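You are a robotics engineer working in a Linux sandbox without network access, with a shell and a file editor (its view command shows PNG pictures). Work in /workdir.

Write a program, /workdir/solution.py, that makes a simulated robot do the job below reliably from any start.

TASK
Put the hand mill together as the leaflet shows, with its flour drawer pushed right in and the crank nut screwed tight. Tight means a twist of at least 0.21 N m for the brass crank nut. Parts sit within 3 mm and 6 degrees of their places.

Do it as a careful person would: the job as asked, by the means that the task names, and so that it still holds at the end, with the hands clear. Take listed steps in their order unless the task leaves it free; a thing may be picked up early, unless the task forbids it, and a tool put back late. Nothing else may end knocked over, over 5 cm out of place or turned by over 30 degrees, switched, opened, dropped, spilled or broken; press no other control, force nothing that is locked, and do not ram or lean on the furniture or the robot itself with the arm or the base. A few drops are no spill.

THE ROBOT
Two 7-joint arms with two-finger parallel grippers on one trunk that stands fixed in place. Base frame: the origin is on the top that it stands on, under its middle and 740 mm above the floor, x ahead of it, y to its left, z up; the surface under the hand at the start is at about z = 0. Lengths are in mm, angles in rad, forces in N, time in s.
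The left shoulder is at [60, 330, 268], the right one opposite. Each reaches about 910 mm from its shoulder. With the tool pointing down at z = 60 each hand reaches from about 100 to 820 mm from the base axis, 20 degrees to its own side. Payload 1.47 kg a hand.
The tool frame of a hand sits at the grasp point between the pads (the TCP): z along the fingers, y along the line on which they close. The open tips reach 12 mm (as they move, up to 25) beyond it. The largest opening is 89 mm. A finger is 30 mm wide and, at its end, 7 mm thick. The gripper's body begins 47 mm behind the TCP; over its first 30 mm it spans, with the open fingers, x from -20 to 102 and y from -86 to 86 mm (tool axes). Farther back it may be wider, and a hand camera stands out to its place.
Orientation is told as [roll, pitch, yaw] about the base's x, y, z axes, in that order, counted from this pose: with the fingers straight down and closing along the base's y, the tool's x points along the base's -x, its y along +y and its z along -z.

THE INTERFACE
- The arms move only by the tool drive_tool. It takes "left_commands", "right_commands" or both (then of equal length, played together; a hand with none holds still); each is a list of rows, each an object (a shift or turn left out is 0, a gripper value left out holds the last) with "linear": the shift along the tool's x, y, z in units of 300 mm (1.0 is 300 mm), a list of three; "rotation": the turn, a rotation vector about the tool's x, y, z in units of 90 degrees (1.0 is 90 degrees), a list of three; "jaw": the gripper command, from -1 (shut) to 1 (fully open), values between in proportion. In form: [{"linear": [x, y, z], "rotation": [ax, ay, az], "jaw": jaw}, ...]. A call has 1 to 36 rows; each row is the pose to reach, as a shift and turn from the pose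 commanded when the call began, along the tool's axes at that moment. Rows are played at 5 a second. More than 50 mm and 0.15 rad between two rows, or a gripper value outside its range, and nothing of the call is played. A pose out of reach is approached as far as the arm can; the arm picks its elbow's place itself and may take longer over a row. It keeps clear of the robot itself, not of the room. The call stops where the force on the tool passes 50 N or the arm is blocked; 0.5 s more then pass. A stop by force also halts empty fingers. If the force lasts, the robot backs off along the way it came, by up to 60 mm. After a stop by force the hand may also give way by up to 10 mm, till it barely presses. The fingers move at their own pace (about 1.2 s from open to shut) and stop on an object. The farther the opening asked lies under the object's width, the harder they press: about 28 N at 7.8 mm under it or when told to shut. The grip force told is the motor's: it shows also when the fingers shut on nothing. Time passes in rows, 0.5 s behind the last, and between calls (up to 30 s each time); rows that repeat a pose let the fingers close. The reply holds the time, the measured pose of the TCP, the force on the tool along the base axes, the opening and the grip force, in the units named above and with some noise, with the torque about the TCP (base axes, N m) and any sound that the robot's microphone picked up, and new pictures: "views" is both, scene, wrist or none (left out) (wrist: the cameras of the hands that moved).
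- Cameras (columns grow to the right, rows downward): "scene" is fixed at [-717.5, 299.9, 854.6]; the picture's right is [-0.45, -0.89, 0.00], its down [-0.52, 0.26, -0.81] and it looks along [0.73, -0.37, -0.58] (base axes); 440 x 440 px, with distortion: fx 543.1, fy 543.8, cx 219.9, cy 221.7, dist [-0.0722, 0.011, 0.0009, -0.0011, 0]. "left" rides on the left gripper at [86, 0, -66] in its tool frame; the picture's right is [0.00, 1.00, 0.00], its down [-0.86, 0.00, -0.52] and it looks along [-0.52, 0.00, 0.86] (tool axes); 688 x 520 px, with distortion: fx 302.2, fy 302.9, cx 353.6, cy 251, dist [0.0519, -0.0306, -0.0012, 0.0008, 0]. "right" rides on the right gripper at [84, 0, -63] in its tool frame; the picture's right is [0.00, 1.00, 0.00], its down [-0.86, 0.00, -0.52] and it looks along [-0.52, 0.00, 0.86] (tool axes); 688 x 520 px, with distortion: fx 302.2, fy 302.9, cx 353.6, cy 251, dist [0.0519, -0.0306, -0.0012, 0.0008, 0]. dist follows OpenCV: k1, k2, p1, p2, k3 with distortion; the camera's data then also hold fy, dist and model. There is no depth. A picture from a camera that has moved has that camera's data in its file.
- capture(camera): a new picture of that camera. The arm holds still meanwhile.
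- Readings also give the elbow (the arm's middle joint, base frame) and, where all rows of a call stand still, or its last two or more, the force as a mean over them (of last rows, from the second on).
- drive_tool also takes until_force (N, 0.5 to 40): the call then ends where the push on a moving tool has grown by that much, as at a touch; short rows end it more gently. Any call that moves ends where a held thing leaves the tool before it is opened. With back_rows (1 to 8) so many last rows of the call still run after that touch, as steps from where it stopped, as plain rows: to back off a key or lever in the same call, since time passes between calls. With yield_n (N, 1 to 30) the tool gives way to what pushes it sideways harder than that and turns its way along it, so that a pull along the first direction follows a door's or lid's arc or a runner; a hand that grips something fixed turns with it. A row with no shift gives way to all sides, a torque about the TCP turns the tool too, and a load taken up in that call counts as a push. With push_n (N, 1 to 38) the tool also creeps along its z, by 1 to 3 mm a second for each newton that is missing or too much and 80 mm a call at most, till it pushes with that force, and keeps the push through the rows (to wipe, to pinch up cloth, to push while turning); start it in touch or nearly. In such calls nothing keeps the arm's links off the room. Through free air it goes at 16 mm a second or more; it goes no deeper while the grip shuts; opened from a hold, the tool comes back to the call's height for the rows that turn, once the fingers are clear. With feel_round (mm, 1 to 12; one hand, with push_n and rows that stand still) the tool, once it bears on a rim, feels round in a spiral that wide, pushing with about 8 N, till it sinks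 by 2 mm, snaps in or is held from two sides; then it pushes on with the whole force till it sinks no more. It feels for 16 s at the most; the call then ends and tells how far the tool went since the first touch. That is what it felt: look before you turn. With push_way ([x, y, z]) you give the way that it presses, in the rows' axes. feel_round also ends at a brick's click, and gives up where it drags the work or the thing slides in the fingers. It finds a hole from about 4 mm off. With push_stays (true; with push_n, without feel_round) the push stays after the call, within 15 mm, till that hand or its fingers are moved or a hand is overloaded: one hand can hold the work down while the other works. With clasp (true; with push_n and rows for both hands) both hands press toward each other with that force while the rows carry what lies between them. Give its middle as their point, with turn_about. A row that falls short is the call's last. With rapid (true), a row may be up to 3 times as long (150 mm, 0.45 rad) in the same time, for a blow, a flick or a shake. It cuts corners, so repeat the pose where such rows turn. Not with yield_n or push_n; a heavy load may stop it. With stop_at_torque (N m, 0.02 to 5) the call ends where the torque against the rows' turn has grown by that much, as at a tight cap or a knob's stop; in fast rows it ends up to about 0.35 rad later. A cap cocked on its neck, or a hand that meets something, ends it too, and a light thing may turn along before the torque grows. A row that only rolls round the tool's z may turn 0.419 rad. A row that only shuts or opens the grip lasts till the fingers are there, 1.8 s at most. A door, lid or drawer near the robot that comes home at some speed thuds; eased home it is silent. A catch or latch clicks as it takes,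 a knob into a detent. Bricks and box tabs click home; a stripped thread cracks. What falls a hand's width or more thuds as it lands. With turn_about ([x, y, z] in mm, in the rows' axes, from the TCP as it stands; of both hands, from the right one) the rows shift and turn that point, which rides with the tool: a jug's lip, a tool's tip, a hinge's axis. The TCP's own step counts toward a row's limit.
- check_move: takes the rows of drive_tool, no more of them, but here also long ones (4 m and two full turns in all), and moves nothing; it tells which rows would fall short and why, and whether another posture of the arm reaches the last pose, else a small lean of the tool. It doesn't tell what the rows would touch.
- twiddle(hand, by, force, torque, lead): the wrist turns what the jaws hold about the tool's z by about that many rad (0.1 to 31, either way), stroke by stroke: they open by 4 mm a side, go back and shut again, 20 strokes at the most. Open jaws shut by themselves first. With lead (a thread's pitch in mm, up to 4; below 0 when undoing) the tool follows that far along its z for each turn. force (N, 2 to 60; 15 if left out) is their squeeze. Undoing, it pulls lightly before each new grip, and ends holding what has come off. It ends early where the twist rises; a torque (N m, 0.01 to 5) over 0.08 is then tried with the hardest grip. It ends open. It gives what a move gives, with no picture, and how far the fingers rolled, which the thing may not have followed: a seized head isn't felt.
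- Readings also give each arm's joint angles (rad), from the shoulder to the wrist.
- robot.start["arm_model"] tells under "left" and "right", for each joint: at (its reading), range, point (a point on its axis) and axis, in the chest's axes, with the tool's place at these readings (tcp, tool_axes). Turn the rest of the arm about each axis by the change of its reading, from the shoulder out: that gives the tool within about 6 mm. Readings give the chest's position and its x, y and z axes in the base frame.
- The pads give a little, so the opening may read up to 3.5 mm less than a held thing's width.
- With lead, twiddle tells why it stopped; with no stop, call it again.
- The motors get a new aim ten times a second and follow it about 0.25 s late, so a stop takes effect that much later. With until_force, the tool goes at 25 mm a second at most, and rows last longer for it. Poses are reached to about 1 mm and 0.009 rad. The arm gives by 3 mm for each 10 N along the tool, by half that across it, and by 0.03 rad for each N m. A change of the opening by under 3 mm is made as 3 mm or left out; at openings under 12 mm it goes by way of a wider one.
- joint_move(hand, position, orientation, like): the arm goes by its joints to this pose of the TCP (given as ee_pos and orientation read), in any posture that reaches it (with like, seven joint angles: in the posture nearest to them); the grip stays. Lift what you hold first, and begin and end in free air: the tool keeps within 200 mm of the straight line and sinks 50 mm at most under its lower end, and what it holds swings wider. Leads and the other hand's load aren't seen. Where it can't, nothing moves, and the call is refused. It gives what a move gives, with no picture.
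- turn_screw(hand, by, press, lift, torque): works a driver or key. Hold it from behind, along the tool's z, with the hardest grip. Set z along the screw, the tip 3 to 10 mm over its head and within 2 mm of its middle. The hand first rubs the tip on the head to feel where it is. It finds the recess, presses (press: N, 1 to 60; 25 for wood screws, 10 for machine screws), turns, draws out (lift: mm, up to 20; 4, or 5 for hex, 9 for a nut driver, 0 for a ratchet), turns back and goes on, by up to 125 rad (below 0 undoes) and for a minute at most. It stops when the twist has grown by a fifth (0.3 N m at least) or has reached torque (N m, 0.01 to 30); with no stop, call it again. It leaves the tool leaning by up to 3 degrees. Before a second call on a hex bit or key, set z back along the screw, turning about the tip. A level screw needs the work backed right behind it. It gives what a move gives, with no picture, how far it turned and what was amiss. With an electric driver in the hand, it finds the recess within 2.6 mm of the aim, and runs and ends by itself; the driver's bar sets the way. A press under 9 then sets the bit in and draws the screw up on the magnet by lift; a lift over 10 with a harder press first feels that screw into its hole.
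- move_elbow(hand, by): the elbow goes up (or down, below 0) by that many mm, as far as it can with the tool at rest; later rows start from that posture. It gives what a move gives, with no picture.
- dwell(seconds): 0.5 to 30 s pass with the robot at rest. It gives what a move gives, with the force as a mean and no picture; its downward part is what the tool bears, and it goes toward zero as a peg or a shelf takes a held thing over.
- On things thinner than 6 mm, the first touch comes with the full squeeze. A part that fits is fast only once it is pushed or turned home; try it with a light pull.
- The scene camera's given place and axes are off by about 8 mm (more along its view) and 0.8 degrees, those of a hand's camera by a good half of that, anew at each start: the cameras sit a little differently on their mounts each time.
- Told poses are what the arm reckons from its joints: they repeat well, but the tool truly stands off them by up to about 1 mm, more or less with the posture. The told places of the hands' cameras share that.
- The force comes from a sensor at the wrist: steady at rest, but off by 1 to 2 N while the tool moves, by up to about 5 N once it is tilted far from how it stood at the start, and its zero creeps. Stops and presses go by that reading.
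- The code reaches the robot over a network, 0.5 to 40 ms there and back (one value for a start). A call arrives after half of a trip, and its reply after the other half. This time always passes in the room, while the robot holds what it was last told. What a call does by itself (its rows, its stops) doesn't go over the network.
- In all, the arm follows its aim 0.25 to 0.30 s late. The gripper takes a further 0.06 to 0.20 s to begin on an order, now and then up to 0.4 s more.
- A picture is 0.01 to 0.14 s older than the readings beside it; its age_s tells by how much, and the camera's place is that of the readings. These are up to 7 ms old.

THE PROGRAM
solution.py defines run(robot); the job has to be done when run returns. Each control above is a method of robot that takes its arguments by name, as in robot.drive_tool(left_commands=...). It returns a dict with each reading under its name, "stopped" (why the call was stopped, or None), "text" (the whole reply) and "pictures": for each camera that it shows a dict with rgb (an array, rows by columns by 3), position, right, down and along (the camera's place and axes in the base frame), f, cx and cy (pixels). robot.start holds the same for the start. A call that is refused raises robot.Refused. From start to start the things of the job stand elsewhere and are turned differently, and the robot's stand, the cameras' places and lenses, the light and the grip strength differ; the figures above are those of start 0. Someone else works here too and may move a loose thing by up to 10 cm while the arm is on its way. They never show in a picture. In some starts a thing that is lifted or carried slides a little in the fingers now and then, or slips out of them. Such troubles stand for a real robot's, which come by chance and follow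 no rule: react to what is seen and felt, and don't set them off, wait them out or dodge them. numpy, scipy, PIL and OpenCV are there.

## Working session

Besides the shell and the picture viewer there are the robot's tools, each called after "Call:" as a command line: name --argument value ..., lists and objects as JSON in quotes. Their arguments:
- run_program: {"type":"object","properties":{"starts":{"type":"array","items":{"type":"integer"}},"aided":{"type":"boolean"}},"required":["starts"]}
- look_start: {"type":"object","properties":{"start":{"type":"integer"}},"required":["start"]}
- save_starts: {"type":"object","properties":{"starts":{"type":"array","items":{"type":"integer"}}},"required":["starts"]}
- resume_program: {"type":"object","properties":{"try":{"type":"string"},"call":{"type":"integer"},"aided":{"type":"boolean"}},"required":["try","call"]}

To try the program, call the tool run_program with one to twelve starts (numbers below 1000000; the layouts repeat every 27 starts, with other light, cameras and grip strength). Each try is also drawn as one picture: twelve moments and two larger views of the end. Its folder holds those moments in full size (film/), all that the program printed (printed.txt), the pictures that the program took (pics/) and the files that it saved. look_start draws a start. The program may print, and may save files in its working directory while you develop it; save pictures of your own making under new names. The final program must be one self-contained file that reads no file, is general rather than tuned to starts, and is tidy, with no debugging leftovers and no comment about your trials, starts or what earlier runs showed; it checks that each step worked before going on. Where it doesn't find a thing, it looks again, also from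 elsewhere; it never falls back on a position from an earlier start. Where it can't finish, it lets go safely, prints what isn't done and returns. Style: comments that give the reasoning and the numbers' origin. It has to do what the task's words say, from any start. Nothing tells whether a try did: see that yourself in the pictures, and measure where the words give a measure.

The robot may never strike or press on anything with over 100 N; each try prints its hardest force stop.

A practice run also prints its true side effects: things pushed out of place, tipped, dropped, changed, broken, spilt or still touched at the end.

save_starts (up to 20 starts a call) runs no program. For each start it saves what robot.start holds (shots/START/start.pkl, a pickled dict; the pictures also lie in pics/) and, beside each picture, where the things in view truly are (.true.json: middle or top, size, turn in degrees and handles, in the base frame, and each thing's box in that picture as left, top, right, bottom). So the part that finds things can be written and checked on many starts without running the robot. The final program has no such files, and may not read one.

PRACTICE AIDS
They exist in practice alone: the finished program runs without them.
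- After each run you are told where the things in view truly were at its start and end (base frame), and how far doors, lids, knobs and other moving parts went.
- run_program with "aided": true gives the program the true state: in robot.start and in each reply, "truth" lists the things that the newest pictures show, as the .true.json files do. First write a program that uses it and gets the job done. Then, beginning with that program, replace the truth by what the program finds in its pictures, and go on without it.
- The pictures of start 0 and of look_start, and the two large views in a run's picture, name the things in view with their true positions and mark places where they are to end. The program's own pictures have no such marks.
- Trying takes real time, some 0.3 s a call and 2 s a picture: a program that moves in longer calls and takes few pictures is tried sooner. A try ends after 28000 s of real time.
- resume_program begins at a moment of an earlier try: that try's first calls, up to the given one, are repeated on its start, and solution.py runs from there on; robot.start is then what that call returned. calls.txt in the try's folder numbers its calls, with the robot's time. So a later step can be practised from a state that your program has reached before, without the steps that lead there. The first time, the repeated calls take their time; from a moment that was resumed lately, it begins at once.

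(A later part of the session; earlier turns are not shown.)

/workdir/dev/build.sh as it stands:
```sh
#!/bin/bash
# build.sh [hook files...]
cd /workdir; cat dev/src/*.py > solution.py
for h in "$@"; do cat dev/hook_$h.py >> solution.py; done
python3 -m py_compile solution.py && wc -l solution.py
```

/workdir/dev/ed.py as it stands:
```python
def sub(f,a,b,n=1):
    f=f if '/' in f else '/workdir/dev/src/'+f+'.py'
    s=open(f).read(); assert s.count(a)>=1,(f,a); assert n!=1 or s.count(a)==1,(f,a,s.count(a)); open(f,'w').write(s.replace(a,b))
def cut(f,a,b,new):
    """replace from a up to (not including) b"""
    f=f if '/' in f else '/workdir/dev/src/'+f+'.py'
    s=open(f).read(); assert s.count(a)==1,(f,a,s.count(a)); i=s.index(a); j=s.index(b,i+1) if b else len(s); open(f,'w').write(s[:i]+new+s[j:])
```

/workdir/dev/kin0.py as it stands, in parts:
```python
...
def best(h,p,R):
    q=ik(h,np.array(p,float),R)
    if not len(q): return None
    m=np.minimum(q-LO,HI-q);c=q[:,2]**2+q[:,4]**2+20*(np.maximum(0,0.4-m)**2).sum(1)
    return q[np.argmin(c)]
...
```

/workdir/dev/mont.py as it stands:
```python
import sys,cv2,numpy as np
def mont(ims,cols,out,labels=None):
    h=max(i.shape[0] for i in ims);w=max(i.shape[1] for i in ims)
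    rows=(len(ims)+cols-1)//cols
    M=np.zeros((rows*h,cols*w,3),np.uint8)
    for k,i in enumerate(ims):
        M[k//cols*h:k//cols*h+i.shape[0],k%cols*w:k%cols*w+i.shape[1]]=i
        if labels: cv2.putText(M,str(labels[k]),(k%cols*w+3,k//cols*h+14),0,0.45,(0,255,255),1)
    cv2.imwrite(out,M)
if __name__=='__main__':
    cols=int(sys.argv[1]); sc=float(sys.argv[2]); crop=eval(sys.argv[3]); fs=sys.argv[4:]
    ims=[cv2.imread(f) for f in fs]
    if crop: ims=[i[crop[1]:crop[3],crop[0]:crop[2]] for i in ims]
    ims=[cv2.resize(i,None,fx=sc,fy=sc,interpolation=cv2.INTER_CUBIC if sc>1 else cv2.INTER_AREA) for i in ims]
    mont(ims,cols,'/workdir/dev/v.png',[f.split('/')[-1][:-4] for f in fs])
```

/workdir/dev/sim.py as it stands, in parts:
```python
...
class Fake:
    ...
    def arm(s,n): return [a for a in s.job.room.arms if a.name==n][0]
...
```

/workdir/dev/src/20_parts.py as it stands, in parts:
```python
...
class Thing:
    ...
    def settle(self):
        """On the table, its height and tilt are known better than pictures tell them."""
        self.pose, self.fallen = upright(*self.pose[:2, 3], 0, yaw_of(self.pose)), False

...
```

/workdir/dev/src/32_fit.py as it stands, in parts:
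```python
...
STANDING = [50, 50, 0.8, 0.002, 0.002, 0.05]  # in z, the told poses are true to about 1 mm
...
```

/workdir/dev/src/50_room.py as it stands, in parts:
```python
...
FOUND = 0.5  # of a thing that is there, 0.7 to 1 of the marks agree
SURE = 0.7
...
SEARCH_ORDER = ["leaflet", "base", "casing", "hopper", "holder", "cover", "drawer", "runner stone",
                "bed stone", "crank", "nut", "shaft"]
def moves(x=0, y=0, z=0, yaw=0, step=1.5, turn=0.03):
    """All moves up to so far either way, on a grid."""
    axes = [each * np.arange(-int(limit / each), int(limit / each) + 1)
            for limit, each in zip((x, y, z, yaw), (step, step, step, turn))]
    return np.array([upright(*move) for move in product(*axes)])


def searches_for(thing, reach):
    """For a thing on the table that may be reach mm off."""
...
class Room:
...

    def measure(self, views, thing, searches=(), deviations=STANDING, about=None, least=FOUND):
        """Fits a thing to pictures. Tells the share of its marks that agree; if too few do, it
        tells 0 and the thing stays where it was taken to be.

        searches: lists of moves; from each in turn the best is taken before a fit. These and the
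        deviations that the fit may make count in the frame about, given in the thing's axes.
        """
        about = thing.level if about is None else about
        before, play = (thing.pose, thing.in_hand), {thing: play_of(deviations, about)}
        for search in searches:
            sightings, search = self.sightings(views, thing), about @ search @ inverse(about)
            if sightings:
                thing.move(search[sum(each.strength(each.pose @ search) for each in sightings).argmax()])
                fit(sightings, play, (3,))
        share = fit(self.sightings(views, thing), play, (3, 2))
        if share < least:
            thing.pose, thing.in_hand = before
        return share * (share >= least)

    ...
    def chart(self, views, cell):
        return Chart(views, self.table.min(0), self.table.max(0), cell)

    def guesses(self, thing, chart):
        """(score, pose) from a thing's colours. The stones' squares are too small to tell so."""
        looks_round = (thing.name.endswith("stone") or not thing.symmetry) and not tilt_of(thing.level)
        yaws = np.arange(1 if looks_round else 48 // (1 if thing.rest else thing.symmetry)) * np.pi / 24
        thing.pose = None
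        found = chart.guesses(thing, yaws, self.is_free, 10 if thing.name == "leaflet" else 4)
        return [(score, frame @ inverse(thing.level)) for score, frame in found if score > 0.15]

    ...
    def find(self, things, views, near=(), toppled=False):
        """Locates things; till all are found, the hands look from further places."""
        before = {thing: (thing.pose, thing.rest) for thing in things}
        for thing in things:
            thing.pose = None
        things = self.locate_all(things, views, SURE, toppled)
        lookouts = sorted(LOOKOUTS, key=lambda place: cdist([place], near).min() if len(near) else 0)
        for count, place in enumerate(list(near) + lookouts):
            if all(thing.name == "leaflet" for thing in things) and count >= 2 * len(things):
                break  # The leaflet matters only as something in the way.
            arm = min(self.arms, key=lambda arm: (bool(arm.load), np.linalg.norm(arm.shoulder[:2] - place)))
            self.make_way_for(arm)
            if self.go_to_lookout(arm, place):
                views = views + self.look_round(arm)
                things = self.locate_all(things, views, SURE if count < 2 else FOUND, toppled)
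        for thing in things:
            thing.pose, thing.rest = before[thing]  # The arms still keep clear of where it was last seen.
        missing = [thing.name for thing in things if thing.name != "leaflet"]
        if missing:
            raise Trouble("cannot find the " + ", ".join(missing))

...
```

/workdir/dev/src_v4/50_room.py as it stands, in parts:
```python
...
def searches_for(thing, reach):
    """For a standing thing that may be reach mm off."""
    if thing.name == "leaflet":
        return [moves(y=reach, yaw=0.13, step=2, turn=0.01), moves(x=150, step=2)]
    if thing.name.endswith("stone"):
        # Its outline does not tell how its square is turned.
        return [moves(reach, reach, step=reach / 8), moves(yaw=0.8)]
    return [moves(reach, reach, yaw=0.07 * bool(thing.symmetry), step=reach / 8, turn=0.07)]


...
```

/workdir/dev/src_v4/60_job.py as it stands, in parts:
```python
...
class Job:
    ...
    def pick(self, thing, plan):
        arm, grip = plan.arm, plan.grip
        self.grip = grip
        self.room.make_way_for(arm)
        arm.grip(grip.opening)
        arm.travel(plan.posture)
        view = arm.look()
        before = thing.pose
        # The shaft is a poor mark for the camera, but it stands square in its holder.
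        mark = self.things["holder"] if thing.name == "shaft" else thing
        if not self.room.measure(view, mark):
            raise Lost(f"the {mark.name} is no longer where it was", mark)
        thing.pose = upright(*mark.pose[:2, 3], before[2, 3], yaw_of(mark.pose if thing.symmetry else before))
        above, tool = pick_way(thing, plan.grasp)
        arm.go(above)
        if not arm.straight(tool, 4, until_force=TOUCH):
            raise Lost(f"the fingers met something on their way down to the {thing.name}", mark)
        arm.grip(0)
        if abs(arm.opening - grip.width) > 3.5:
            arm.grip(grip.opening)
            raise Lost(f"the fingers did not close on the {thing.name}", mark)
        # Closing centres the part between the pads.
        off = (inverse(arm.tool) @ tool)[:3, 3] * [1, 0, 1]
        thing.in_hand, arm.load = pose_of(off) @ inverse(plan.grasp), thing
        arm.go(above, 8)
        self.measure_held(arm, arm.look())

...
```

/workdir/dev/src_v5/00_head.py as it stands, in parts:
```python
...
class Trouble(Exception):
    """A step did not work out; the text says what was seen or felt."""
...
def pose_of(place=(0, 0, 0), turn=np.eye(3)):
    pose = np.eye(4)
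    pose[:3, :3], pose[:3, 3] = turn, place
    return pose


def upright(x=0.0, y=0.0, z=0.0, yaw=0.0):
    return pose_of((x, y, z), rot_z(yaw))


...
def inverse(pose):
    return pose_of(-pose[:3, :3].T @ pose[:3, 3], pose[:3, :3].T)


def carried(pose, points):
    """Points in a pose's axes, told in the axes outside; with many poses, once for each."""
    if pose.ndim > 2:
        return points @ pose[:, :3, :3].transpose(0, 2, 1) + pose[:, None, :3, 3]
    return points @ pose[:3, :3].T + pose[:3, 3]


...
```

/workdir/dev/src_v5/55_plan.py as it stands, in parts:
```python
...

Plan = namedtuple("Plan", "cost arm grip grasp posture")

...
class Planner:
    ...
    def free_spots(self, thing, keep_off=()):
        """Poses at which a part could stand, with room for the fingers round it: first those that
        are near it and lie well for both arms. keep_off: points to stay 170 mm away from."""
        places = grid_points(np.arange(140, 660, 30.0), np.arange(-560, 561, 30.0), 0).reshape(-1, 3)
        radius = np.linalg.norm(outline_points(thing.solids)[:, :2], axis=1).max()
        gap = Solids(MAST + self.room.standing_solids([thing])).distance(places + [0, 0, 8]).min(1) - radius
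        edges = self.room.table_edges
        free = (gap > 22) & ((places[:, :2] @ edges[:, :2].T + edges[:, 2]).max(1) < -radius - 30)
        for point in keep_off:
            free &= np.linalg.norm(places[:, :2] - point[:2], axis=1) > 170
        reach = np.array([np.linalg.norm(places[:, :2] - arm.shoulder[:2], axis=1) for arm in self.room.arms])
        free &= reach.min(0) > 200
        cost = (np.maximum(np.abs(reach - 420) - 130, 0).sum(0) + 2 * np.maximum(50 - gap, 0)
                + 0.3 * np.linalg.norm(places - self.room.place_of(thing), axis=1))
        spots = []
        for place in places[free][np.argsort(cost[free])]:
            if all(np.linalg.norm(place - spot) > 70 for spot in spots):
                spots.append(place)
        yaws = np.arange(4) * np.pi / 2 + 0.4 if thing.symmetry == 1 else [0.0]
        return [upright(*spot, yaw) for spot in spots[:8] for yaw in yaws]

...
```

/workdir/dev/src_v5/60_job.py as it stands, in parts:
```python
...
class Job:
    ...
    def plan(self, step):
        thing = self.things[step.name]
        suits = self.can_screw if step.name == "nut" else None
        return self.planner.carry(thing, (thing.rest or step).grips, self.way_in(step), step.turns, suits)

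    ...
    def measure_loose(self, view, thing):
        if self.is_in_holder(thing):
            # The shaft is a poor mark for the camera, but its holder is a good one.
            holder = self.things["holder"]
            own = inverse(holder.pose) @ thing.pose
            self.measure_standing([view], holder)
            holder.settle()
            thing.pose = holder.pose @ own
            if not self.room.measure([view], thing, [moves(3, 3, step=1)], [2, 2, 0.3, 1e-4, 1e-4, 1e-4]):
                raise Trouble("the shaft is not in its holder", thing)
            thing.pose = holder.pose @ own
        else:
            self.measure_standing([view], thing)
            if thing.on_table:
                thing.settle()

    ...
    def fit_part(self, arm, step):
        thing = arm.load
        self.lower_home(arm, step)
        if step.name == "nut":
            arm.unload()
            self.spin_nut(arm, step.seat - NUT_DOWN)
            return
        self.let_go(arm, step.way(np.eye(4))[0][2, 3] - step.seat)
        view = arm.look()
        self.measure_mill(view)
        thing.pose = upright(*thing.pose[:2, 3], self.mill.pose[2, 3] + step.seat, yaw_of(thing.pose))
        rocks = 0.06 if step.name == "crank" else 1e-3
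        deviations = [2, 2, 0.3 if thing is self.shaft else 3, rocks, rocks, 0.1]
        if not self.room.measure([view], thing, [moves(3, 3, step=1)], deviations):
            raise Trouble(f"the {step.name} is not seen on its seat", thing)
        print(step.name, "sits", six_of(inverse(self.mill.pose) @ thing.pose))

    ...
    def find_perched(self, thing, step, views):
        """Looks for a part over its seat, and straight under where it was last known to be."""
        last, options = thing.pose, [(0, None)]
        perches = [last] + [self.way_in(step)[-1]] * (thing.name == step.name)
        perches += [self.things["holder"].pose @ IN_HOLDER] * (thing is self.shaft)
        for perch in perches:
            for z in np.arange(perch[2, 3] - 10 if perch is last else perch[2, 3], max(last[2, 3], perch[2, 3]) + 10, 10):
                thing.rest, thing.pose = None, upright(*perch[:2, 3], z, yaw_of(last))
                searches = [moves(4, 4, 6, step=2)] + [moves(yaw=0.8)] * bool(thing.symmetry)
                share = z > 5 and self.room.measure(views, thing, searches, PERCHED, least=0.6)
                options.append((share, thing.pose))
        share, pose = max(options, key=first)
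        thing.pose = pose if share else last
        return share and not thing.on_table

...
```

```bash
cd /workdir/dev; cat ed.py; grep -n "rest\b\|\.level\|RESTS\|Rest\|toppled" src/*.py; cat hook_log.py; cat data.py; cat common.py
```

```text
def sub(f,a,b,n=1):
    f=f if '/' in f else '/workdir/dev/src/'+f+'.py'
    s=open(f).read(); assert s.count(a)>=1,(f,a); assert n!=1 or s.count(a)==1,(f,a,s.count(a)); open(f,'w').write(s.replace(a,b))
def cut(f,a,b,new):
    """replace from a up to (not including) b"""
    f=f if '/' in f else '/workdir/dev/src/'+f+'.py'
    s=open(f).read(); assert s.count(a)==1,(f,a,s.count(a)); i=s.index(a); j=s.index(b,i+1) if b else len(s); open(f,'w').write(s[:i]+new+s[j:])
src/00_head.py:155:        solid does not hide its own edges; the rest has to miss each outline by 0.3 mm."""
src/00_head.py:162:            nearest = -(start[:2] * step[:2]).sum(0) / (step[:2] ** 2).sum(0)
src/00_head.py:166:        along = np.clip(nearest + np.linspace(-1, 1, 21)[:, None, None] * span, enter, leave)
src/30_view.py:105:        nearest = self.sample(self.sight, np.round(pixels))
src/30_view.py:106:        return nearest > np.linalg.norm(points - self.pose[:3, 3], axis=-1)
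src/34_find.py:82:        """(score, level frame) for where the thing may rest on the table, turned by one of the yaws.
src/34_find.py:85:        points = carried(inverse(thing.level), points)
src/40_move.py:97:        followed by the nearest one at the next pose.
src/40_move.py:363:        rest = rot_z(-yaw) @ turn
src/40_move.py:364:        angles = np.array([np.arctan2(-rest[1, 2], rest[1, 1]), np.arctan2(-rest[2, 0], rest[0, 0]), yaw])
src/50_room.py:27:    if thing.name.endswith("stone") and not thing.rest:
src/50_room.py:30:    return [moves(reach, reach, yaw=0.07 * bool(thing.symmetry or thing.rest), step=reach / 8, turn=0.07)]
src/50_room.py:88:        """The thing in the four nearest pictures that show enough of it."""
src/50_room.py:100:        about = thing.level if about is None else about
src/50_room.py:137:        looks_round = (thing.name.endswith("stone") or not thing.symmetry) and not tilt_of(thing.level)
src/50_room.py:138:        yaws = np.arange(1 if looks_round else 48 // (1 if thing.rest else thing.symmetry)) * np.pi / 24
src/50_room.py:141:        return [(score, frame @ inverse(thing.level)) for score, frame in found if score > 0.15]
src/50_room.py:146:        for thing.rest in rests:
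src/50_room.py:149:                options.append((score * share, thing.pose, thing.rest))
src/50_room.py:150:        _, thing.pose, thing.rest = max(options, key=first)
src/50_room.py:154:    def locate_all(self, things, views, least, toppled):
src/50_room.py:158:            rests = [None] + RESTS.get(thing.name, []) * toppled
src/50_room.py:162:    def find(self, things, views, near=(), toppled=False):
src/50_room.py:164:        before = {thing: (thing.pose, thing.rest) for thing in things}
src/50_room.py:167:        things = self.locate_all(things, views, SURE, toppled)
src/50_room.py:176:                things = self.locate_all(things, views, SURE if count < 2 else FOUND, toppled)
src/50_room.py:178:            thing.pose, thing.rest = before[thing]  # The arms still keep clear of where it was last seen.
src/55_plan.py:21:        self.level = np.eye(4)  # the frame in which all this counts, in the part's axes
src/55_plan.py:26:        return self.level @ tips @ DOWN @ pose_of(turn=rot_y(lean)) @ upright(z=-finger_reach(self.width))
src/55_plan.py:38:class Rest:
src/55_plan.py:39:    """A way in which a part may lie once it has toppled."""
src/55_plan.py:44:            grip.level = inverse(pose)
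src/55_plan.py:47:RESTS = {}
src/55_plan.py:110:                key = (turn, k) if thing.symmetry == 1 or thing.rest else (turn + k * TURNS // len(turns)) % TURNS
src/60_job.py:100:        return self.planner.carry(thing, (thing.rest or step).grips, self.way_in(step), step.turns, suits)
src/60_job.py:104:        grips = thing.rest.grips if thing.rest else step.grips + SPARE_GRIPS.get(step.name, [])
src/60_job.py:132:            # Those that may stay are put back one by one; one of the rest is moved.
src/60_job.py:215:        thing.in_hand, thing.rest, arm.load = pose_of(off) @ inverse(plan.grasp), None, thing
src/60_job.py:556:                thing.rest, thing.pose = None, upright(*perch[:2, 3], z, yaw_of(last))
src/60_job.py:581:        room.find(missing, views, near, toppled=True)


# ======================= dev hooks (not in the final program) =======================
import pickle as _pickle, sys as _sys, time as _time, traceback as _tb
np.set_printoptions(suppress=True, precision=2, linewidth=160)
LOG = []
TRUTH = {}
class _Robot:
    def __init__(self, robot):
        self._r = robot; self.start = robot.start; self.Refused = robot.Refused; self.n = 0; self.pics = 0
        self._note(robot.start)
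    def _note(self, reply):
        for t in reply.get("truth") or []: TRUTH[t["name"]] = t
    def __getattr__(self, name):
        def f(**k):
            self.n += 1
            try:
                r = getattr(self._r, name)(**k)
            except self.Refused as e:
                print(f"  [{self.n}] {name} REFUSED {e}"); raise
            self._note(r)
            self.last = r
            return r
        return f
TRACE = open("trace.txt", "w")
_call = Arm.call
def _call2(self, control, aim, **k):
    try:
        return _call(self, control, aim, **k)
    finally:
        r = self.robot.last
        opts = {a: b for a, b in k.items() if not a.endswith("commands") and a not in ("hand", "position", "orientation", "like")}
        rows = k.get(self.name + "_commands", [])
        off = six_of(inverse(aim) @ self.tool)
        known = ("text", "truth", "pictures", "arm_model", "t", "stopped")
        extra = {a: b for a, b in r.items() if not a.startswith(("left_", "right_", "chest", "stopped ", "left joints", "right joints")) and a not in known}
        stop = (r.get("stopped") or "").replace("the force on the tool changed by as much as was asked; the commanded pose now lies on the row's line, as far along as the tool got", "touch")
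        fr = _sys._getframe(1); chain = []
        while fr and len(chain) < 4 and fr.f_code.co_name != "run":
            chain.append(fr.f_code.co_name); fr = fr.f_back
        print(self.robot.n, f"t={r.get('t')}", self.name[0], "<".join(chain), len(rows), opts or "", "aim", aim[:3, 3].round(1), "off", off[:3].round(1), (off[3:] * 1000).round(), "F", self.force, "M", self.moment, "w", self.opening, stop, extra or "", file=TRACE, flush=True)
        if "push_n" in k or control == "twiddle": print("   TEXT", " | ".join(l for l in r["text"].splitlines() if not l.startswith(("left_", "right_", "chest", "truth")))[:900], file=TRACE, flush=True)
Arm.call = _call2
_print = print
def print(*a, **k):
    if "file" in k or not QUIET or a[0] in ("cpu", "TROUBLE") or str(a[0]).startswith(("Not done", "Also")): _print(*a, **k)
    if "file" not in k: _print("#", *a, file=TRACE, flush=True)
QUIET = True
_look = Arm.look
def _look2(self):
    r = self.robot.capture(camera=self.name); pic = r["pictures"][self.name]
    self.robot.pics += 1
    fr = _sys._getframe(1)
    LOG.append(dict(call=self.robot.n, arm=self.name, where=fr.f_code.co_name, line=fr.f_lineno, pic={k: v for k, v in pic.items() if k != "rgb"}, png=cv2.imencode(".png", np.asarray(pic["rgb"], np.uint8))[1] if SAVE_PICS else None,
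                    truth=r.get("truth"), all_truth=dict(TRUTH), q={a.name: a.q for a in self.room.arms}, opening={a.name: a.opening for a in self.room.arms}, tool=self.tool, camera=self.camera,
                    mount=self.mount.copy(), poses={n: t.pose for n, t in self.room.things.items()}, load=self.load and (self.load.name, self.load.in_hand)))
    return self.view_of(pic)
Arm.look = _look2
SAVE_PICS = False
_measure = Room.measure
def _measure2(self, views, thing, *a, **k):
    before = thing.pose, thing.in_hand
    share = _measure(self, views, thing, *a, **k)
    who = _sys._getframe(1).f_code.co_name
    if who not in ("locate", "find_perched"):
        d = six_of(thing.in_hand @ inverse(before[1]) if thing.held else inverse(before[0]) @ thing.pose)
        print("  m", who, thing.name, round(float(share), 2), d[:3].round(1), d[3:].round(2))
    return share
Room.measure = _measure2
def _truth_err(thing):
    t = [t for t in TRUTH.values() if TRUE_NAMES.get(t["name"], ("",))[0] == thing.name]
    if not t or thing.pose is None: return None
    c = carried(thing.pose, -np.array(TRUE_NAMES[t[0]["name"]][1], float))
    return (c - t[0]["centre"]).round(1), "tilt", round(np.degrees(np.arccos(np.clip(thing.pose[2, 2], -1, 1)))), t[0]["tilt"]
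_find = Room.find
def _find2(self, things, *a, **k):
    try: return _find(self, things, *a, **k)
    finally:
        for th in things: print("  found", th.name, None if th.pose is None else th.pose[:3, 3].round(), _truth_err(th))
Room.find = _find2
_recover = Job.recover
def _recover2(self, step, trouble):
    try: return _recover(self, step, trouble)
    finally:
        if trouble.lost: print("TROUBLE", "-> ", trouble.lost.name, None if trouble.lost.pose is None else trouble.lost.pose[:3, 3].round(), "err", _truth_err(trouble.lost), "call", self.room.robot.n)
Job.recover = _recover2
TRUE_NAMES={'hand mill base':('base',(0,20,-49)),'flour drawer':('drawer',(0,-20,-20)),'grey bed stone':('bed stone',(0,0,-12)),'beige runner stone':('runner stone',(0,0,-20)),
 'stone casing':('casing',(0,0,-33)),'mill cover':('cover',(0,0,-13.5)),'blue hopper':('hopper',(0,0,-30)),'drive shaft':('shaft',(0,0,-72)),'mill crank':('crank',(-4.5,0,-23)),
 'brass crank nut':('nut',(0,0,-8.5)),'mill leaflet':('leaflet',(0,0,-132.5)),'shaft holder':('holder',(0,0,-20))}
def true_poses(truth):
    out={}
    for t in truth:
        if t['name'] in TRUE_NAMES:
            n,o=TRUE_NAMES[t['name']]
            p=upright(*t['centre'],np.radians(t['yaw']))@upright(*o)
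            if abs(p[2,3])<1.1: p[2,3]=0
            out[n]=p
    return out
_run = run
def run(robot):
    t = _time.process_time()
    rb = _Robot(robot)
    try:
        _run(rb)
    except Exception:
        _tb.print_exc(file=TRACE); _print(_tb.format_exc().splitlines()[-1])
    finally:
        _pickle.dump(LOG, open("log.pkl", "wb"))
        print("cpu", round(_time.process_time() - t), "calls", rb.n, "pics", rb.pics, "MB", __import__("resource").getrusage(0).ru_maxrss // 1000)
from common import *
class FakeRoom: pass
_B={}
def builds(s):
    if s not in _B:
        st=pickle.load(open(f'/workdir/shots/{s%27}/start.pkl','rb')); _B[s]={n:Build(n,st) for n in('left','right')}
    return _B[s]
MASTB=np.array(beads(0, (0, 0, 25), (0, 0, 85), 60, 2) + beads(0, (-5, 0, 110), (-170, 0, 750), 30, 22))
def load(run):
    d=glob.glob('/workdir/runs/*'+run.replace(':','_start'))[0]; s=int(d.split('start')[1])
    L=pickle.load(open(d+'/log.pkl','rb')); fs=[f for f in sorted(glob.glob(d+'/pics/*.png'),key=lambda f:int(os.path.basename(f).split('_')[0])) if not os.path.basename(f).startswith('000')]
    assert len(fs)==len(L),(run,len(fs),len(L))
    for e,f in zip(L,fs): e['file']=f; e['s']=s; e['run']=run
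    return L
def view(e,mount):
    pic=dict(e['pic'],rgb=cv2.imread(e['file'])[...,::-1]); B=builds(e['s'])
    tool=told_pose(pic)@inverse(e['camera']); parts=[(MASTB[:,1:4],MASTB[:,4])]
    for n,b in B.items():
        c,r=b.spheres(e['q'][n],hand_spheres(e['opening'][n]))
        if n==e['arm']: h=hand_spheres(e['opening'][n]); c[len(LINKS):]=carried(tool,h[:,:3])
        parts.append((c,r))
    return View(pic,tool,mount,tuple(np.concatenate(a) for a in zip(*parts)))
def scene_of(e):
    """things at their true poses for this picture; the held one in hand"""
    T=mill_things(); TP=true_poses([t for t in e['all_truth'].values() if t['tilt']<3])
    for n,p in TP.items(): T[n].pose=p
    if e['load']:
        n,ih=e['load']; th=T[n]; ih=ih.copy(); now=true_poses(e['truth']).get(n)
        if now is not None: ih=upright(z=(inverse(e['tool'])@now)[2,3]-ih[2,3])@ih
        th.in_hand=ih; th.pose=None
    return T
def sight(v,T,th):
    oth=[s for o in T.values() if o is not th and (o.pose is not None or o.held) for s in placed(v.tool@o.in_hand if o.held else o.pose,o.solids)]
    return Sighting(v,th,oth)
import sys,glob,pickle,json,time,os; sys.path.insert(0,'/workdir/dev')
exec(''.join(open(f).read() for f in sorted(glob.glob('/workdir/dev/src/*.py'))))
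from mont import mont
np.set_printoptions(suppress=True,linewidth=200,precision=2)
class FakeRobot:
    def __init__(s,start): s.start=start
def truth_of(s):
    T={}
    for c in ('scene','left','right'):
        for t in json.load(open(f'/workdir/shots/{s%27}/pics/000_{c}.true.json'))['things']: T[t['name']]=t
    return T
def tool_of(d,n): return pose_of(d[n+'_ee_pos'],Rotation.from_euler('xyz',d[n+'_orientation']).as_matrix())@DOWN
def view_of(d,mounts,n=None,bare=False):
    n=n or list(d['pictures'])[0]
    tool=tool_of(d,n); h=hand_spheres(d[n+'_grip_width'])
    if bare: h=h[:0]
    return View(d['pictures'][n],tool,mounts[n],(carried(tool,h[:,:3]),h[:,3]))
def draw(sightings,scale=3,pad=25,gain=1.0):
    v=sightings[0].view
    px=np.concatenate([s.expected(s.pose)[0] for s in sightings if len(s.edges)] or [np.array([[344,260.]])])
    x0,y0=np.maximum(px.min(0)-pad,0).astype(int); x1,y1=(px.max(0)+pad).astype(int)
    im=np.clip(v.smooth[y0:y1,x0:x1,::-1]*gain,0,255).astype(np.uint8)
    if scale>20: scale=scale/max(im.shape[:2])
    im=cv2.resize(im,None,fx=scale,fy=scale,interpolation=cv2.INTER_CUBIC)
    for s in sightings:
        if not len(s.edges): continue
        p,_=s.expected(s.pose)
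        ok=(np.abs(s.misses()[0])<1)&(s.weight>0.1) if hasattr(s,'found') else np.zeros(len(p),bool)
        for q,o in zip(p,ok):
            cv2.circle(im,tuple((((q-[x0,y0]+0.5)*scale-0.5)*16).round().astype(int)),20,(0,255,0) if o else (255,0,255),-1,cv2.LINE_AA,4)
    return im
def finger_fit(views):
    import copy
    v=copy.copy(views[0]); v.smooth=np.max([w.smooth for w in views],0); v.rgb=v.smooth; v.sight=np.full_like(v.sight,1e4)
    f=open_fingers(); s=Sighting(v,f)
    q=fit([s],{f:RIGID},reaches=(40,25,12,6,3),calibrate=True)
    return s,q
def rectify(v,pose,z,half,res=0.2,cx=0,cy=0,grid=10,gain=1):
    xs=np.arange(-half,half,res)
    P=grid_points(xs+cx,xs+cy,z).transpose(1,0,2)[::-1]
    im=np.clip(v.sample(v.smooth,v.project(carried(pose,P)))[...,::-1]*gain,0,255).astype(np.uint8).copy()
    for g in np.arange(-200,201,grid):
        i=int(round((g-cx+half)/res)); j=len(xs)-1-int(round((g-cy+half)/res))
        for gy in np.arange(-200,201,grid):
            jj=len(xs)-1-int(round((gy-cy+half)/res))
            cv2.circle(im,(i,jj),1,(0,0,255) if g and gy else (255,255,0),-1)
    return im
_init=Thing.__init__
def _init2(self,name,solids,edges,*a,**k):
    _init(self,name,solids,edges,*a,**k); self.groups=[len(e) for e in edges]
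    self.edges=np.c_[self.edges,np.repeat(np.arange(len(edges)),self.groups)]
Thing.__init__=_init2
exec(open('/workdir/dev/truthmap.py').read())
def dims(sightings,quiet=False):
    """per edge group: shift along out and along z that best explains the misses; applied"""
    th=sightings[0].thing; rows=[]
    for s in sightings:
        if not len(s.edges): continue
        m,J,_=s.misses(); rows.append(np.c_[s.edges[:,11],m,(J[:,:3]*s.edges[:,3:6]).sum(1),J[:,2],s.weight])
    rows=np.concatenate(rows); out=[]
    for g in range(len(th.groups)):
        r=rows[rows[:,0]==g]
        if len(r)<4: out.append((g,0,0,0,0,0,0)); continue
        x=np.zeros(2)
        for sc in (2,1,.7,.5):
            w=r[:,4]/(1+((r[:,1]+r[:,2:4]@x)/sc)**2)**2
            H=r[:,2:4].T*w@r[:,2:4]+np.eye(2)*0.3
            x=-np.linalg.solve(H,r[:,2:4].T*w@r[:,1])
        res=r[:,1]+r[:,2:4]@x
        k=th.edges[:,11]==g; th.edges[k,:3]+=th.edges[k,3:6]*x[0]+[0,0,x[1]]
        out.append((g,len(r),np.mean((np.abs(res)<1)&(r[:,4]>.1)),np.median(np.abs(res)),*np.sqrt(np.diag(np.linalg.inv(H)))*.5,0))
    return out
def report(th,orig,out):
    for g,n,ok,med,s1,s2,_ in out:
        k=np.flatnonzero(th.edges[:,11]==g)[0]; e=th.edges[k]; d=e[:3]-orig[k,:3]
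        print(f'   {th.name} g{g} at {e[:3].round(2)} out {e[3:6].round(0)} d_out {d[:2]@e[3:5]:+.2f}±{s1:.2f} dz {d[2]:+.2f}±{s2:.2f} n={n} ok={ok:.2f} med={med:.2f}')
```

```bash
cd /workdir/dev; cat hook_drop.py; cat t_und.py; cat t_meet.py; cat hook_meet.py; cat sim.py; cat tr.sh
```

```text
PRESENT = True
def _present(job, arm):
    room = job.room; other = room.other(arm); th = arm.load; sgn = -arm.mirror
    mid = np.array([0, 0, th.height / 2])
    for x, z, yaw in product((380, 300, 450), (400, 450), (0, 0.4, -0.4)):
        # the holder points across to the other arm, camera up
        d = np.array([np.sin(yaw), -sgn * np.cos(yaw), 0.0]) * 1
        d[1] = -np.sign(arm.shoulder[1]) * abs(d[1])
        R = np.array([[0, 0, 1.0], np.cross(d, [0, 0, 1.0]), d]).T
        P = np.array([x, 0, z]); tool = pose_of(P - R @ carried(th.in_hand, mid), R)
        plan = arm.clearance().best_posture([tool])
        if plan and arm.try_travel(plan[1]): break
    else:
        print("TROUBLE", "no presentation"); return
    job.measure_held(arm, arm.look())
    side = np.cross(d, [0, 0, 1.0]); side *= np.sign(side[0])
    for u in (d + [0, 0, 0.25], d + [0, 0, 1.0], d - 0.9 * side + [0, 0, 0.3], 0.3 * d - 0.5 * side + [0, 0, 1.0]):
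        u = u / np.linalg.norm(u); best = None
        for roll in np.arange(8) * np.pi / 4:
            a = np.cross(u, [1, 0.1, 0]); a /= np.linalg.norm(a)
            cam = pose_of(P + u * (190 + th.height / 2), np.array([a, np.cross(-u, a), -u]).T @ rot_z(roll))
            plan = other.clearance().best_posture([cam @ inverse(other.camera)])
            if plan:
                c = plan[0] + 0.5 * joint_distance(other.q, plan[1])
                if not best or c < best[0]: best = (c, plan[1])
        if best and other.try_travel(best[1]):
            other.look(); LOG[-1]["where"] = "present"; LOG[-1]["shown"] = (th.name, arm.tool @ th.in_hand)
    other.travel(other.home)

def run(robot):
    rb = _Robot(robot); job = Job(rb); room = job.room
    rng = np.random.default_rng(int(abs(robot.start["left_ee_pos"][0] * 1000 + robot.start["pictures"]["left"]["rgb"].sum())))
    try:
        room.survey()
        for k in rng.permutation(9):
            step = STEPS[k]; th = job.things[step.name]
            try:
                way = [job.mill.pose @ p for p in step.way(np.eye(4))]
                for _ in range(3):
                    plan = job.planner.carry(th, step.grips, [raised(th.pose, 100)], step.turns)
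                    if not plan or job.pick(th, plan): break
                if not th.held: print("TROUBLE", "skip", th.name); continue
                arm = plan.arm
                mid = np.array([0, 0, th.height / 2]); cl = arm.clearance(); here = room.place_of(th)
                for _ in range(400):
                    P = np.r_[here[:2] + rng.normal(0, 90, 2), rng.uniform(70, 160)]
                    if not 200 < P[0] < 560 or abs(P[1]) > 400: continue
                    R = rot_z(rng.uniform(0, 7)) @ rot_y(rng.uniform(1.0, 2.0)) @ rot_z(rng.uniform(0, 7)) @ DOWN[:3, :3]
                    p = cl.best_posture([pose_of(P - R @ carried(th.in_hand, mid), R)])
                    if p and p[0] < 3 and arm.try_travel(p[1]): break
                at = room.place_of(th); arm.unload(); arm.grip(OPEN); arm.straight(arm.aim @ upright(z=-60)); rb.dwell(seconds=3)
                TRUTH.pop([n for n, v in TRUE_NAMES.items() if v[0] == th.name][0], None)
                th.pose = None; arm.rise(200); room.go_to_lookout(arm, at[:2]); n0 = len(LOG); room.look_round(arm)
                t = [t for n, t in TRUTH.items() if TRUE_NAMES.get(n, ("",))[0] == th.name]
                for e in LOG[n0:]: e["dropped"] = th.name
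                if t:
                    room.unknown = room.unknown + [drum(max(t[0]["size"]) / 2, 0, t[0]["foot_top_z"][1], *t[0]["centre"][:2])]
                    n0 = len(LOG); room.go_to_lookout(arm, t[0]["centre"][:2], t[0]["centre"][2] + 140); room.look_round(arm)
                    for e in LOG[n0:]: e["close"] = th.name
                    t = [t for n, t in TRUTH.items() if TRUE_NAMES.get(n, ("",))[0] == th.name]
                print("TROUBLE", th.name, "from", at.round(), "->", t and (t[0]["centre"], t[0]["tilt"], t[0]["foot_top_z"]))
            except Trouble as e:
                print("TROUBLE", step.name, e)
                a = room.last_arm
                if a.load: a.unload()
                a.grip(OPEN); a.rise(200)
    except Exception:
        _tb.print_exc(file=TRACE); _print(_tb.format_exc().splitlines()[-1])
    finally:
        _pickle.dump(LOG, open("log.pkl", "wb"))
from data import *
import common
# group ids: column 11
def tag(lst,off): return [np.c_[e[:,:11],np.full(len(e),off+k)] for k,e in enumerate(lst)]
for n,(u,w) in list(UNDERSIDES.items()): UNDERSIDES[n]=(tag(u,100),w)
_ow=outline_of_wall
common.__dict__['outline_of_wall']=lambda eye,*w: tag(_ow(eye,*w),0)[:0]+[np.c_[e,np.full(len(e),200+[x for ws in UNDERSIDES.values() for x in ws[1]].index(w))] for e in _ow(eye,*w)]
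if __name__=='__main__':
  Ls=[load('024:3'),load('024:6')]; ims=[]
  for n in sys.argv[1].split(','):
    rows=[]
    for L in Ls:
        es=[e for e in L if e['where']=='present' and e['shown'][0]==n]
        if not es: continue
        th=mill_things()[n]; th.pose=es[0]['shown'][1]; th.fallen=True; vs=[view(e,e['mount']) for e in es]
        for r in ((6,4),(3,2)):
            S=[Sighting(v,th) for v in vs]; sh=fit(S,{th:play_of([1.5,1.5,1.0,.03,.03,.03])},r)
        print(n,round(sh,2),six_of(inverse(es[0]['shown'][1])@th.pose))
        for s in S:
            if len(s.edges):
                s.find(3); m,J=s.misses(); rows.append(np.c_[s.edges[:,11],m,(J[:,:3]*s.edges[:,3:6]).sum(1),J[:,2],s.weight])
    ims+=[cv2.resize(draw([s],scale=240,pad=8),(240,240)) for s in S]+[np.zeros((240,240,3),np.uint8)]*(4-len(S))
    rows=np.concatenate(rows)
    for g in np.unique(rows[:,0]):
        r=rows[rows[:,0]==g]; x=np.zeros(2)
        for sc in (2,1,.7,.5):
            w=r[:,4]/(1+((r[:,1]+r[:,2:4]@x)/sc)**2)**2; H=r[:,2:4].T*w@r[:,2:4]+np.eye(2)*0.5; x=-np.linalg.solve(H,r[:,2:4].T*w@r[:,1])
        res=r[:,1]+r[:,2:4]@x
        print(f'   g{int(g)} n={len(r)} out {x[0]:+.1f} dz {x[1]:+.1f} ok {np.mean((abs(res)<1)&(r[:,4]>.1)):.2f}',end=';')
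    print()
  cv2.imwrite('/workdir/dev/v.png',np.vstack([np.hstack(ims[i:i+4]) for i in range(0,len(ims),4)]))
import sim; from sim import *
job,rb,TP=setup(int(sys.argv[1])); job.room.survey(); room=job.room; A,B=room.arms
for a in room.arms: a.travel(a.home)
rng=np.random.default_rng(0)
for name,g,h in [('opposite',pose_of((0,0,-25)),pose_of((0,0,25))@DOWN@upright(yaw=np.pi/2)),('square',pose_of((0,0,0),rot_y(np.pi/2))@upright(z=-25),pose_of((0,0,50))@DOWN@upright(yaw=np.pi/2))]:
    t=time.time(); opts=[]; n=0
    for R in Rotation.random(3000,random_state=1).as_matrix():
        pose=pose_of(rng.uniform([200,-200,150],[520,200,480]),R)
        tools=[pose@g,pose@h]
        if max(x[2,2] for x in tools)>0.4 or tools[0][1,2]<tools[1][1,2]: continue
        n+=1; c=0
        for a,x in zip((A,B),tools):
            c+=a.strain(a.postures(x@upright(z=-30))).min(initial=99)
            if c>8: break
        if c<8: opts.append((c,pose))
    print(name,n,len(opts),time.time()-t)
    cl=[job.planner.clearance(a,44) for a in (A,B)]
    for c,pose in sorted(opts,key=first)[:12]:
        pl=[k.best_posture([pose@x,pose@x@upright(z=-70)]) for k,x in zip(cl,(g,h))]
        print(round(c,1),pose[:3,3].round(),(pose@g)[:3,2],(pose@h)[:3,2],[p and round(p[0],1) for p in pl])
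    print(time.time()-t)


def run(robot):
    job = Job(robot); room = job.room; room.survey(); [a.travel(a.home) for a in room.arms]
    A, B = room.arms; rng = np.random.default_rng(0)
    for k, (g, wA, h, wB) in enumerate([(np.eye(4), 17, DOWN @ upright(yaw=np.pi / 2), 44), (np.eye(4), 17, DOWN, 44), (pose_of((0, 0, -20), rot_y(np.pi / 2)) @ upright(z=10), 17, DOWN @ upright(yaw=np.pi / 2), 40)]):
        g = g @ upright(z=-finger_reach(wA)); h = h @ upright(z=-finger_reach(wB))
        A.grip(wA); B.grip(wB); opts = []
        for R in Rotation.random(1500, random_state=1).as_matrix():
            pose = pose_of(rng.uniform([250, -150, 300], [520, 150, 450]), R); tools = [pose @ g, pose @ h]
            if max(x[2, 2] for x in tools) > 0.4 or tools[0][1, 2] < tools[1][1, 2]: continue
            opts.append((sum(a.strain(a.postures(x)).min(initial=99) for a, x in zip((A, B), tools)), pose))
        B.travel(B.home)
        for c, pose in sorted(opts, key=first):
            pa = job.planner.clearance(A, 44).best_posture([pose @ g]); pb = job.planner.clearance(B, 44).best_posture([pose @ h @ upright(z=-70), pose @ h])
            if pa and pb and Clearance(B, wB, other_q=pa[1]).of_postures(pb[1][None])[0] > 5: break
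        A.travel(pa[1]); B.travel(pb[1]); tB = A.tool @ inverse(g) @ h
        r = B.play(between(B.aim, tB @ upright(z=4), 3, 0.1), until_force=4)
        print(k, (inverse(tB) @ B.tool)[:3, 3].round(1), [v for kk, v in r.items() if "out of reach" in kk], r["stopped"])
        B.look()
        B.straight(tB @ upright(z=-70))
"""Offline run of the whole job with perfect sight and a kinematic robot: tests the planning only."""
from data import *
import common, traceback
G=common.__dict__
QUIET=True
_p=print
def pr(*a,**k):
    if not QUIET or a[0]=='TROUBLE' or str(a[0]).startswith(('Not','Also')): _p('   ',*a,**k)
G['print']=pr
SURVEYS={0:'019:0',1:'019:1',3:'019:3',4:'019:4',6:'019:6',8:'019:8',11:'019:11',12:'019:12',15:'019:15',2:'012:2',5:'012:5',7:'018:7',9:'012:9',10:'014:10',13:'018:13',16:'014:16',14:'020:14'}
try: SURVEYS.update(eval(open('/workdir/dev/surveys.txt').read()))
except FileNotFoundError: pass
def table_of(s):
    f=f'/tmp/table{s}.npy'
    if os.path.exists(f): return np.load(f)
    if s not in SURVEYS: return None
    es=[x for x in load(SURVEYS[s]) if x['where']=='look_round'][:8]; t=seen_table([view(e,es[-1]['mount']*0) for e in es]); np.save(f,t); return t
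class Fake:
    class Refused(Exception): pass
    def __init__(s,start):
        s.start=start; s.B={n:Build(n,start) for n in('left','right')}; s.n=0
        s.q={n:np.array(start[n+'_joint angles'])*s.B[n].signs for n in s.B}; s.w={n:88.8 for n in s.B}; s.carried=[]
    def reply(s,**k):
        r={'stopped':None}; s.n+=1
        for n,b in s.B.items():
            t=b.tool_at(s.q[n]); r.update({n+'_ee_pos':t[:3,3],n+'_orientation':Rotation.from_matrix((t@DOWN)[:3,:3]).as_euler('xyz'),n+'_joint angles':s.q[n]*b.signs,n+'_grip_width':s.w[n],n+'_contact_force':[0,0,0],n+'_moment':[0,0,0]})
        r.update(k); return r
    def joint_move(s,hand,position,orientation,like):
        s.q[hand]=np.array(like)*s.B[hand].signs; a=s.arm(hand)
        if a.load: s.carried.append((a.load.name,(s.B[hand].tool_at(s.q[hand])@a.load.in_hand)[:3,3]))
        return s.reply()
    def arm(s,n): return [a for a in s.job.room.arms if a.name==n][0]
    def ik(s,n,goal):
        b=s.B[n]; q=s.q[n].copy()
        for _ in range(12):
            t=b.tool_at(q); e=six_of(inverse(t)@goal)*[1,1,1,200,200,200]
            if np.abs(e).max()<0.01: break
            J=np.array([six_of(inverse(t)@b.tool_at(q+1e-5*d))*[1,1,1,200,200,200]/1e-5 for d in np.eye(7)]).T
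            W=np.diag(np.clip(b.room_to_limits(q)/0.15,0.02,1))
            q=np.clip(q+W@J.T@np.linalg.solve(J@W@J.T+np.eye(6),e),b.low,b.high)
        s.q[n]=q
    def drive_tool(s,**k):
        n='left' if 'left_commands' in k else 'right'; a=s.arm(n); rows=k[n+'_commands']; aim=a.aim; who=sys._getframe(3).f_code.co_name
        for row in rows:
            s.ik(n,aim@small_move(np.r_[np.array(row['linear'])*300,np.array(row['rotation'])*np.pi/2]))
            if 'jaw' in row: s.w[n]=(row['jaw']+1)/2*OPEN if row['jaw']>-1 or sys._getframe(4).f_code.co_name=='tighten' else a.hold.width
        if 'stop_at_torque' in k:
            c=s.job.things['crank']
            if k['stop_at_torque']>0.21: return s.reply(stopped='torque')
            c.pose=c.pose@upright(yaw=-np.linalg.norm(rows[-1]['rotation'])*np.pi/2)
        return s.reply()
    def twiddle(s,hand,by,**k): return s.reply(**{'fingers rolled':by})
def truth_poses(s):
    TP=true_poses(list(truth_of(s).values()))
    if s in SURVEYS: TP={**true_poses(list([x for x in load(SURVEYS[s]) if x['where']=='look_round'][7]['all_truth'].values())),**TP}
    if 'holder' not in TP and 'shaft' in TP: TP['holder']=raised(TP['shaft'],-8)
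    return TP
def setup(s,seed=None):
    st=pickle.load(open(f'/workdir/shots/{s}/start.pkl','rb')); rb=Fake(st); TP=truth_poses(s); tab=table_of(s)
    G['seen_table']=_seen
    if tab is None: tab=np.array([p[:2,3]+d for p in TP.values() for d in ((80,0),(-80,0),(0,80),(0,-80))])
    job=rb.job=Job(rb); room=job.room; first_table=room.table
    G['seen_table']=lambda v: np.r_[first_table,tab]
    def find(things,views,near=(),toppled=False):
        for t in things:
            if t.pose is None and t.name in TP: t.pose=TP[t.name]
    room.find=find; room.calibrate=lambda r:None; room.guesses=lambda *a:[]; room.chart=lambda *a:None
    room.measure=lambda *a,**k:1.0; room.sightings=lambda *a:[]
    job.find_crank_turn=lambda v:1
    return job,rb,TP
_seen=seen_table
G['calibrate_by_fingers']=lambda v:None
Arm.look=lambda self:None
if __name__=='__main__':
    args=[a for a in sys.argv[1:] if a!='-v']; QUIET='-v' not in sys.argv
    for a in args:
        s,_,seed=a.partition('.'); s=int(s); t=time.time(); job,rb,TP=setup(s)
        if len(TP)<11: _p(s,'truth lacks',set(mill_things())-set(TP))
        if seed:
            rng=np.random.default_rng(int(seed)); persist=job.persist
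            def persist2(step):
                th=job.things[step.name]
                if step.name!='shaft':
                    for _ in range(50):
                        p=upright(*rng.normal(0,55,2))@th.pose@upright(yaw=rng.uniform(-.5,.5)); pts=carried(p,outline_points(th.solids)); e=job.room.table_edges
                        feet=[drum(70,0,100,*a.shoulder[:2]) for a in job.room.arms]
                        if Solids(MAST+feet+job.room.standing_solids([th])).distance(pts).min()>10 and (pts[:,:2]@e[:,:2].T+e[:,2]).max()<0: th.pose=p; break
                persist(step)
            job.persist=persist2
        try: job.run()
        except Exception: traceback.print_exc()
        _p(a,'calls',rb.n,round(time.time()-t),'s',flush=True)
#!/bin/bash
# tr.sh RUN:START [regex]  : comment lines, stops and push texts
d=$(ls -d /workdir/runs/*${1/:/_start}); grep -E "${2:-^#|stopped|TEXT|Error|Trouble}" $d/trace.txt | sed -E "s/right joints allow[^|]*//; s/left joints allow[^|]*//; s/ +/ /g; s/the commanded pose[^{]*//; s/play<straight<//; s/\{'until_force': [0-9.]+\}//" | cut -c1-${3:-210}
```

```bash
cd /workdir/dev; cat > /tmp/e.py <<'EOF'
from ed import *
sub('34_find','''        """(score, level frame) for where the thing may rest on the table, turned by one of the yaws.''','''        """(score, pose) for where the thing may stand on the table, turned by one of the yaws.''')
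sub('34_find','''        points = carried(inverse(thing.level), points)
''','')
sub('50_room','thing.name.endswith("stone") and not thing.rest:','thing.name.endswith("stone"):')
sub('50_room','bool(thing.symmetry or thing.rest)','bool(thing.symmetry)')
sub('50_room','deviations=STANDING, about=None, least=FOUND','deviations=STANDING, about=np.eye(4), least=FOUND')
sub('50_room','''        about = thing.level if about is None else about
''','')
cut('50_room','        looks_round = (thing','        lookouts = sorted','''        looks_round = thing.name.endswith("stone") or not thing.symmetry
        yaws = np.arange(1 if looks_round else 48 // thing.symmetry) * np.pi / 24
        thing.pose = None
        found = chart.guesses(thing, yaws, self.is_free, 10 if thing.name == "leaflet" else 4)
        return [(score, pose) for score, pose in found if score > 0.15]

    def locate(self, thing, chart, least):
        """Tries the guesses from a thing's colours against its edges, and keeps the best."""
        options = [(0, None)]
        for score, thing.pose in self.guesses(thing, chart):
            share = self.measure(chart.views, thing, searches_for(thing, 3 * chart.cell), least=least)
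            options.append((score * share, thing.pose))
        thing.pose = max(options, key=first)[1]
        if thing.pose is not None:
            thing.settle()

    def locate_all(self, things, views, least):
        """Tells which of the things are still missing."""
        fine, coarse = self.chart(views, 4), self.chart(views, 12)
        for thing in sorted(things, key=lambda thing: SEARCH_ORDER.index(thing.name)):
            self.locate(thing, coarse if thing.name == "leaflet" else fine, least)
        return [thing for thing in things if thing.pose is None]

    def find(self, things, views, near=()):
        """Locates things; till all are found, the hands look from further places."""
        before = {thing: thing.pose for thing in things}
        for thing in things:
            thing.pose = None
        things = self.locate_all(things, views, SURE)
''')
sub('50_room','SURE if count < 2 else FOUND, toppled)','SURE if count < 2 else FOUND)')
sub('50_room','thing.pose, thing.rest = before[thing]','thing.pose = before[thing]')
cut('55_plan','class Rest:','Plan = namedtuple','')
sub('55_plan','thing.symmetry == 1 or thing.rest else','thing.symmetry == 1 else')
sub('60_job','(thing.rest or step).grips','step.grips')
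sub('60_job','thing.rest.grips if thing.rest else step.grips','step.grips')
sub('60_job','thing.in_hand, thing.rest, arm.load = pose_of(off) @ inverse(plan.grasp), None, thing','thing.in_hand, arm.load = pose_of(off) @ inverse(plan.grasp), thing')
sub('60_job','thing.rest, thing.pose = None, upright(','thing.pose = upright(')
sub('60_job','room.find(missing, views, near, toppled=True)','room.find(missing, views, near)')
sub('60_job','''            if not self.room.measure([view], thing, [moves(3, 3, step=1)], [2, 2, 0.3, 1e-4, 1e-4, 1e-4]):
                raise Trouble("the shaft is not in its holder", thing)
            thing.pose = holder.pose @ own
''','')
EOF
PYTHONPATH=. python3 /tmp/e.py; sed -n 30,50p src/55_plan.py; ./build.sh log; python3 sim.py 1 3
```

```text
        spheres, solids = hand_spheres(self.width), Solids(thing.solids)
        straight, leaning = (solids.distance(carried(self.tool(turn, each), spheres[:, :3])) - spheres[:, 3:]
                             for each in (0, lean))
        finger = spheres[:, 3] < 15
        beside = straight[finger].min(0) > 2.5
        return leaning[~finger].min() > 4 and leaning[finger][:, beside].min(initial=9) > 2.5


Plan = namedtuple("Plan", "cost arm grip grasp posture")


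def equal_turns(count, level=np.eye(4)):
    return [level @ upright(yaw=2 * np.pi * k / count) @ inverse(level) for k in range(count)]


def way_down(spot):
    return [raised(spot, 45), spot]


def pick_way(thing, grasp):
    """The tool's poses from where it looks at a part down to where it holds it."""
2443 solution.py
1 calls 265 12 s
3 calls 260 14 s
```

```bash
cd /workdir/dev; ./build.sh
```

```text
2334 solution.py
```

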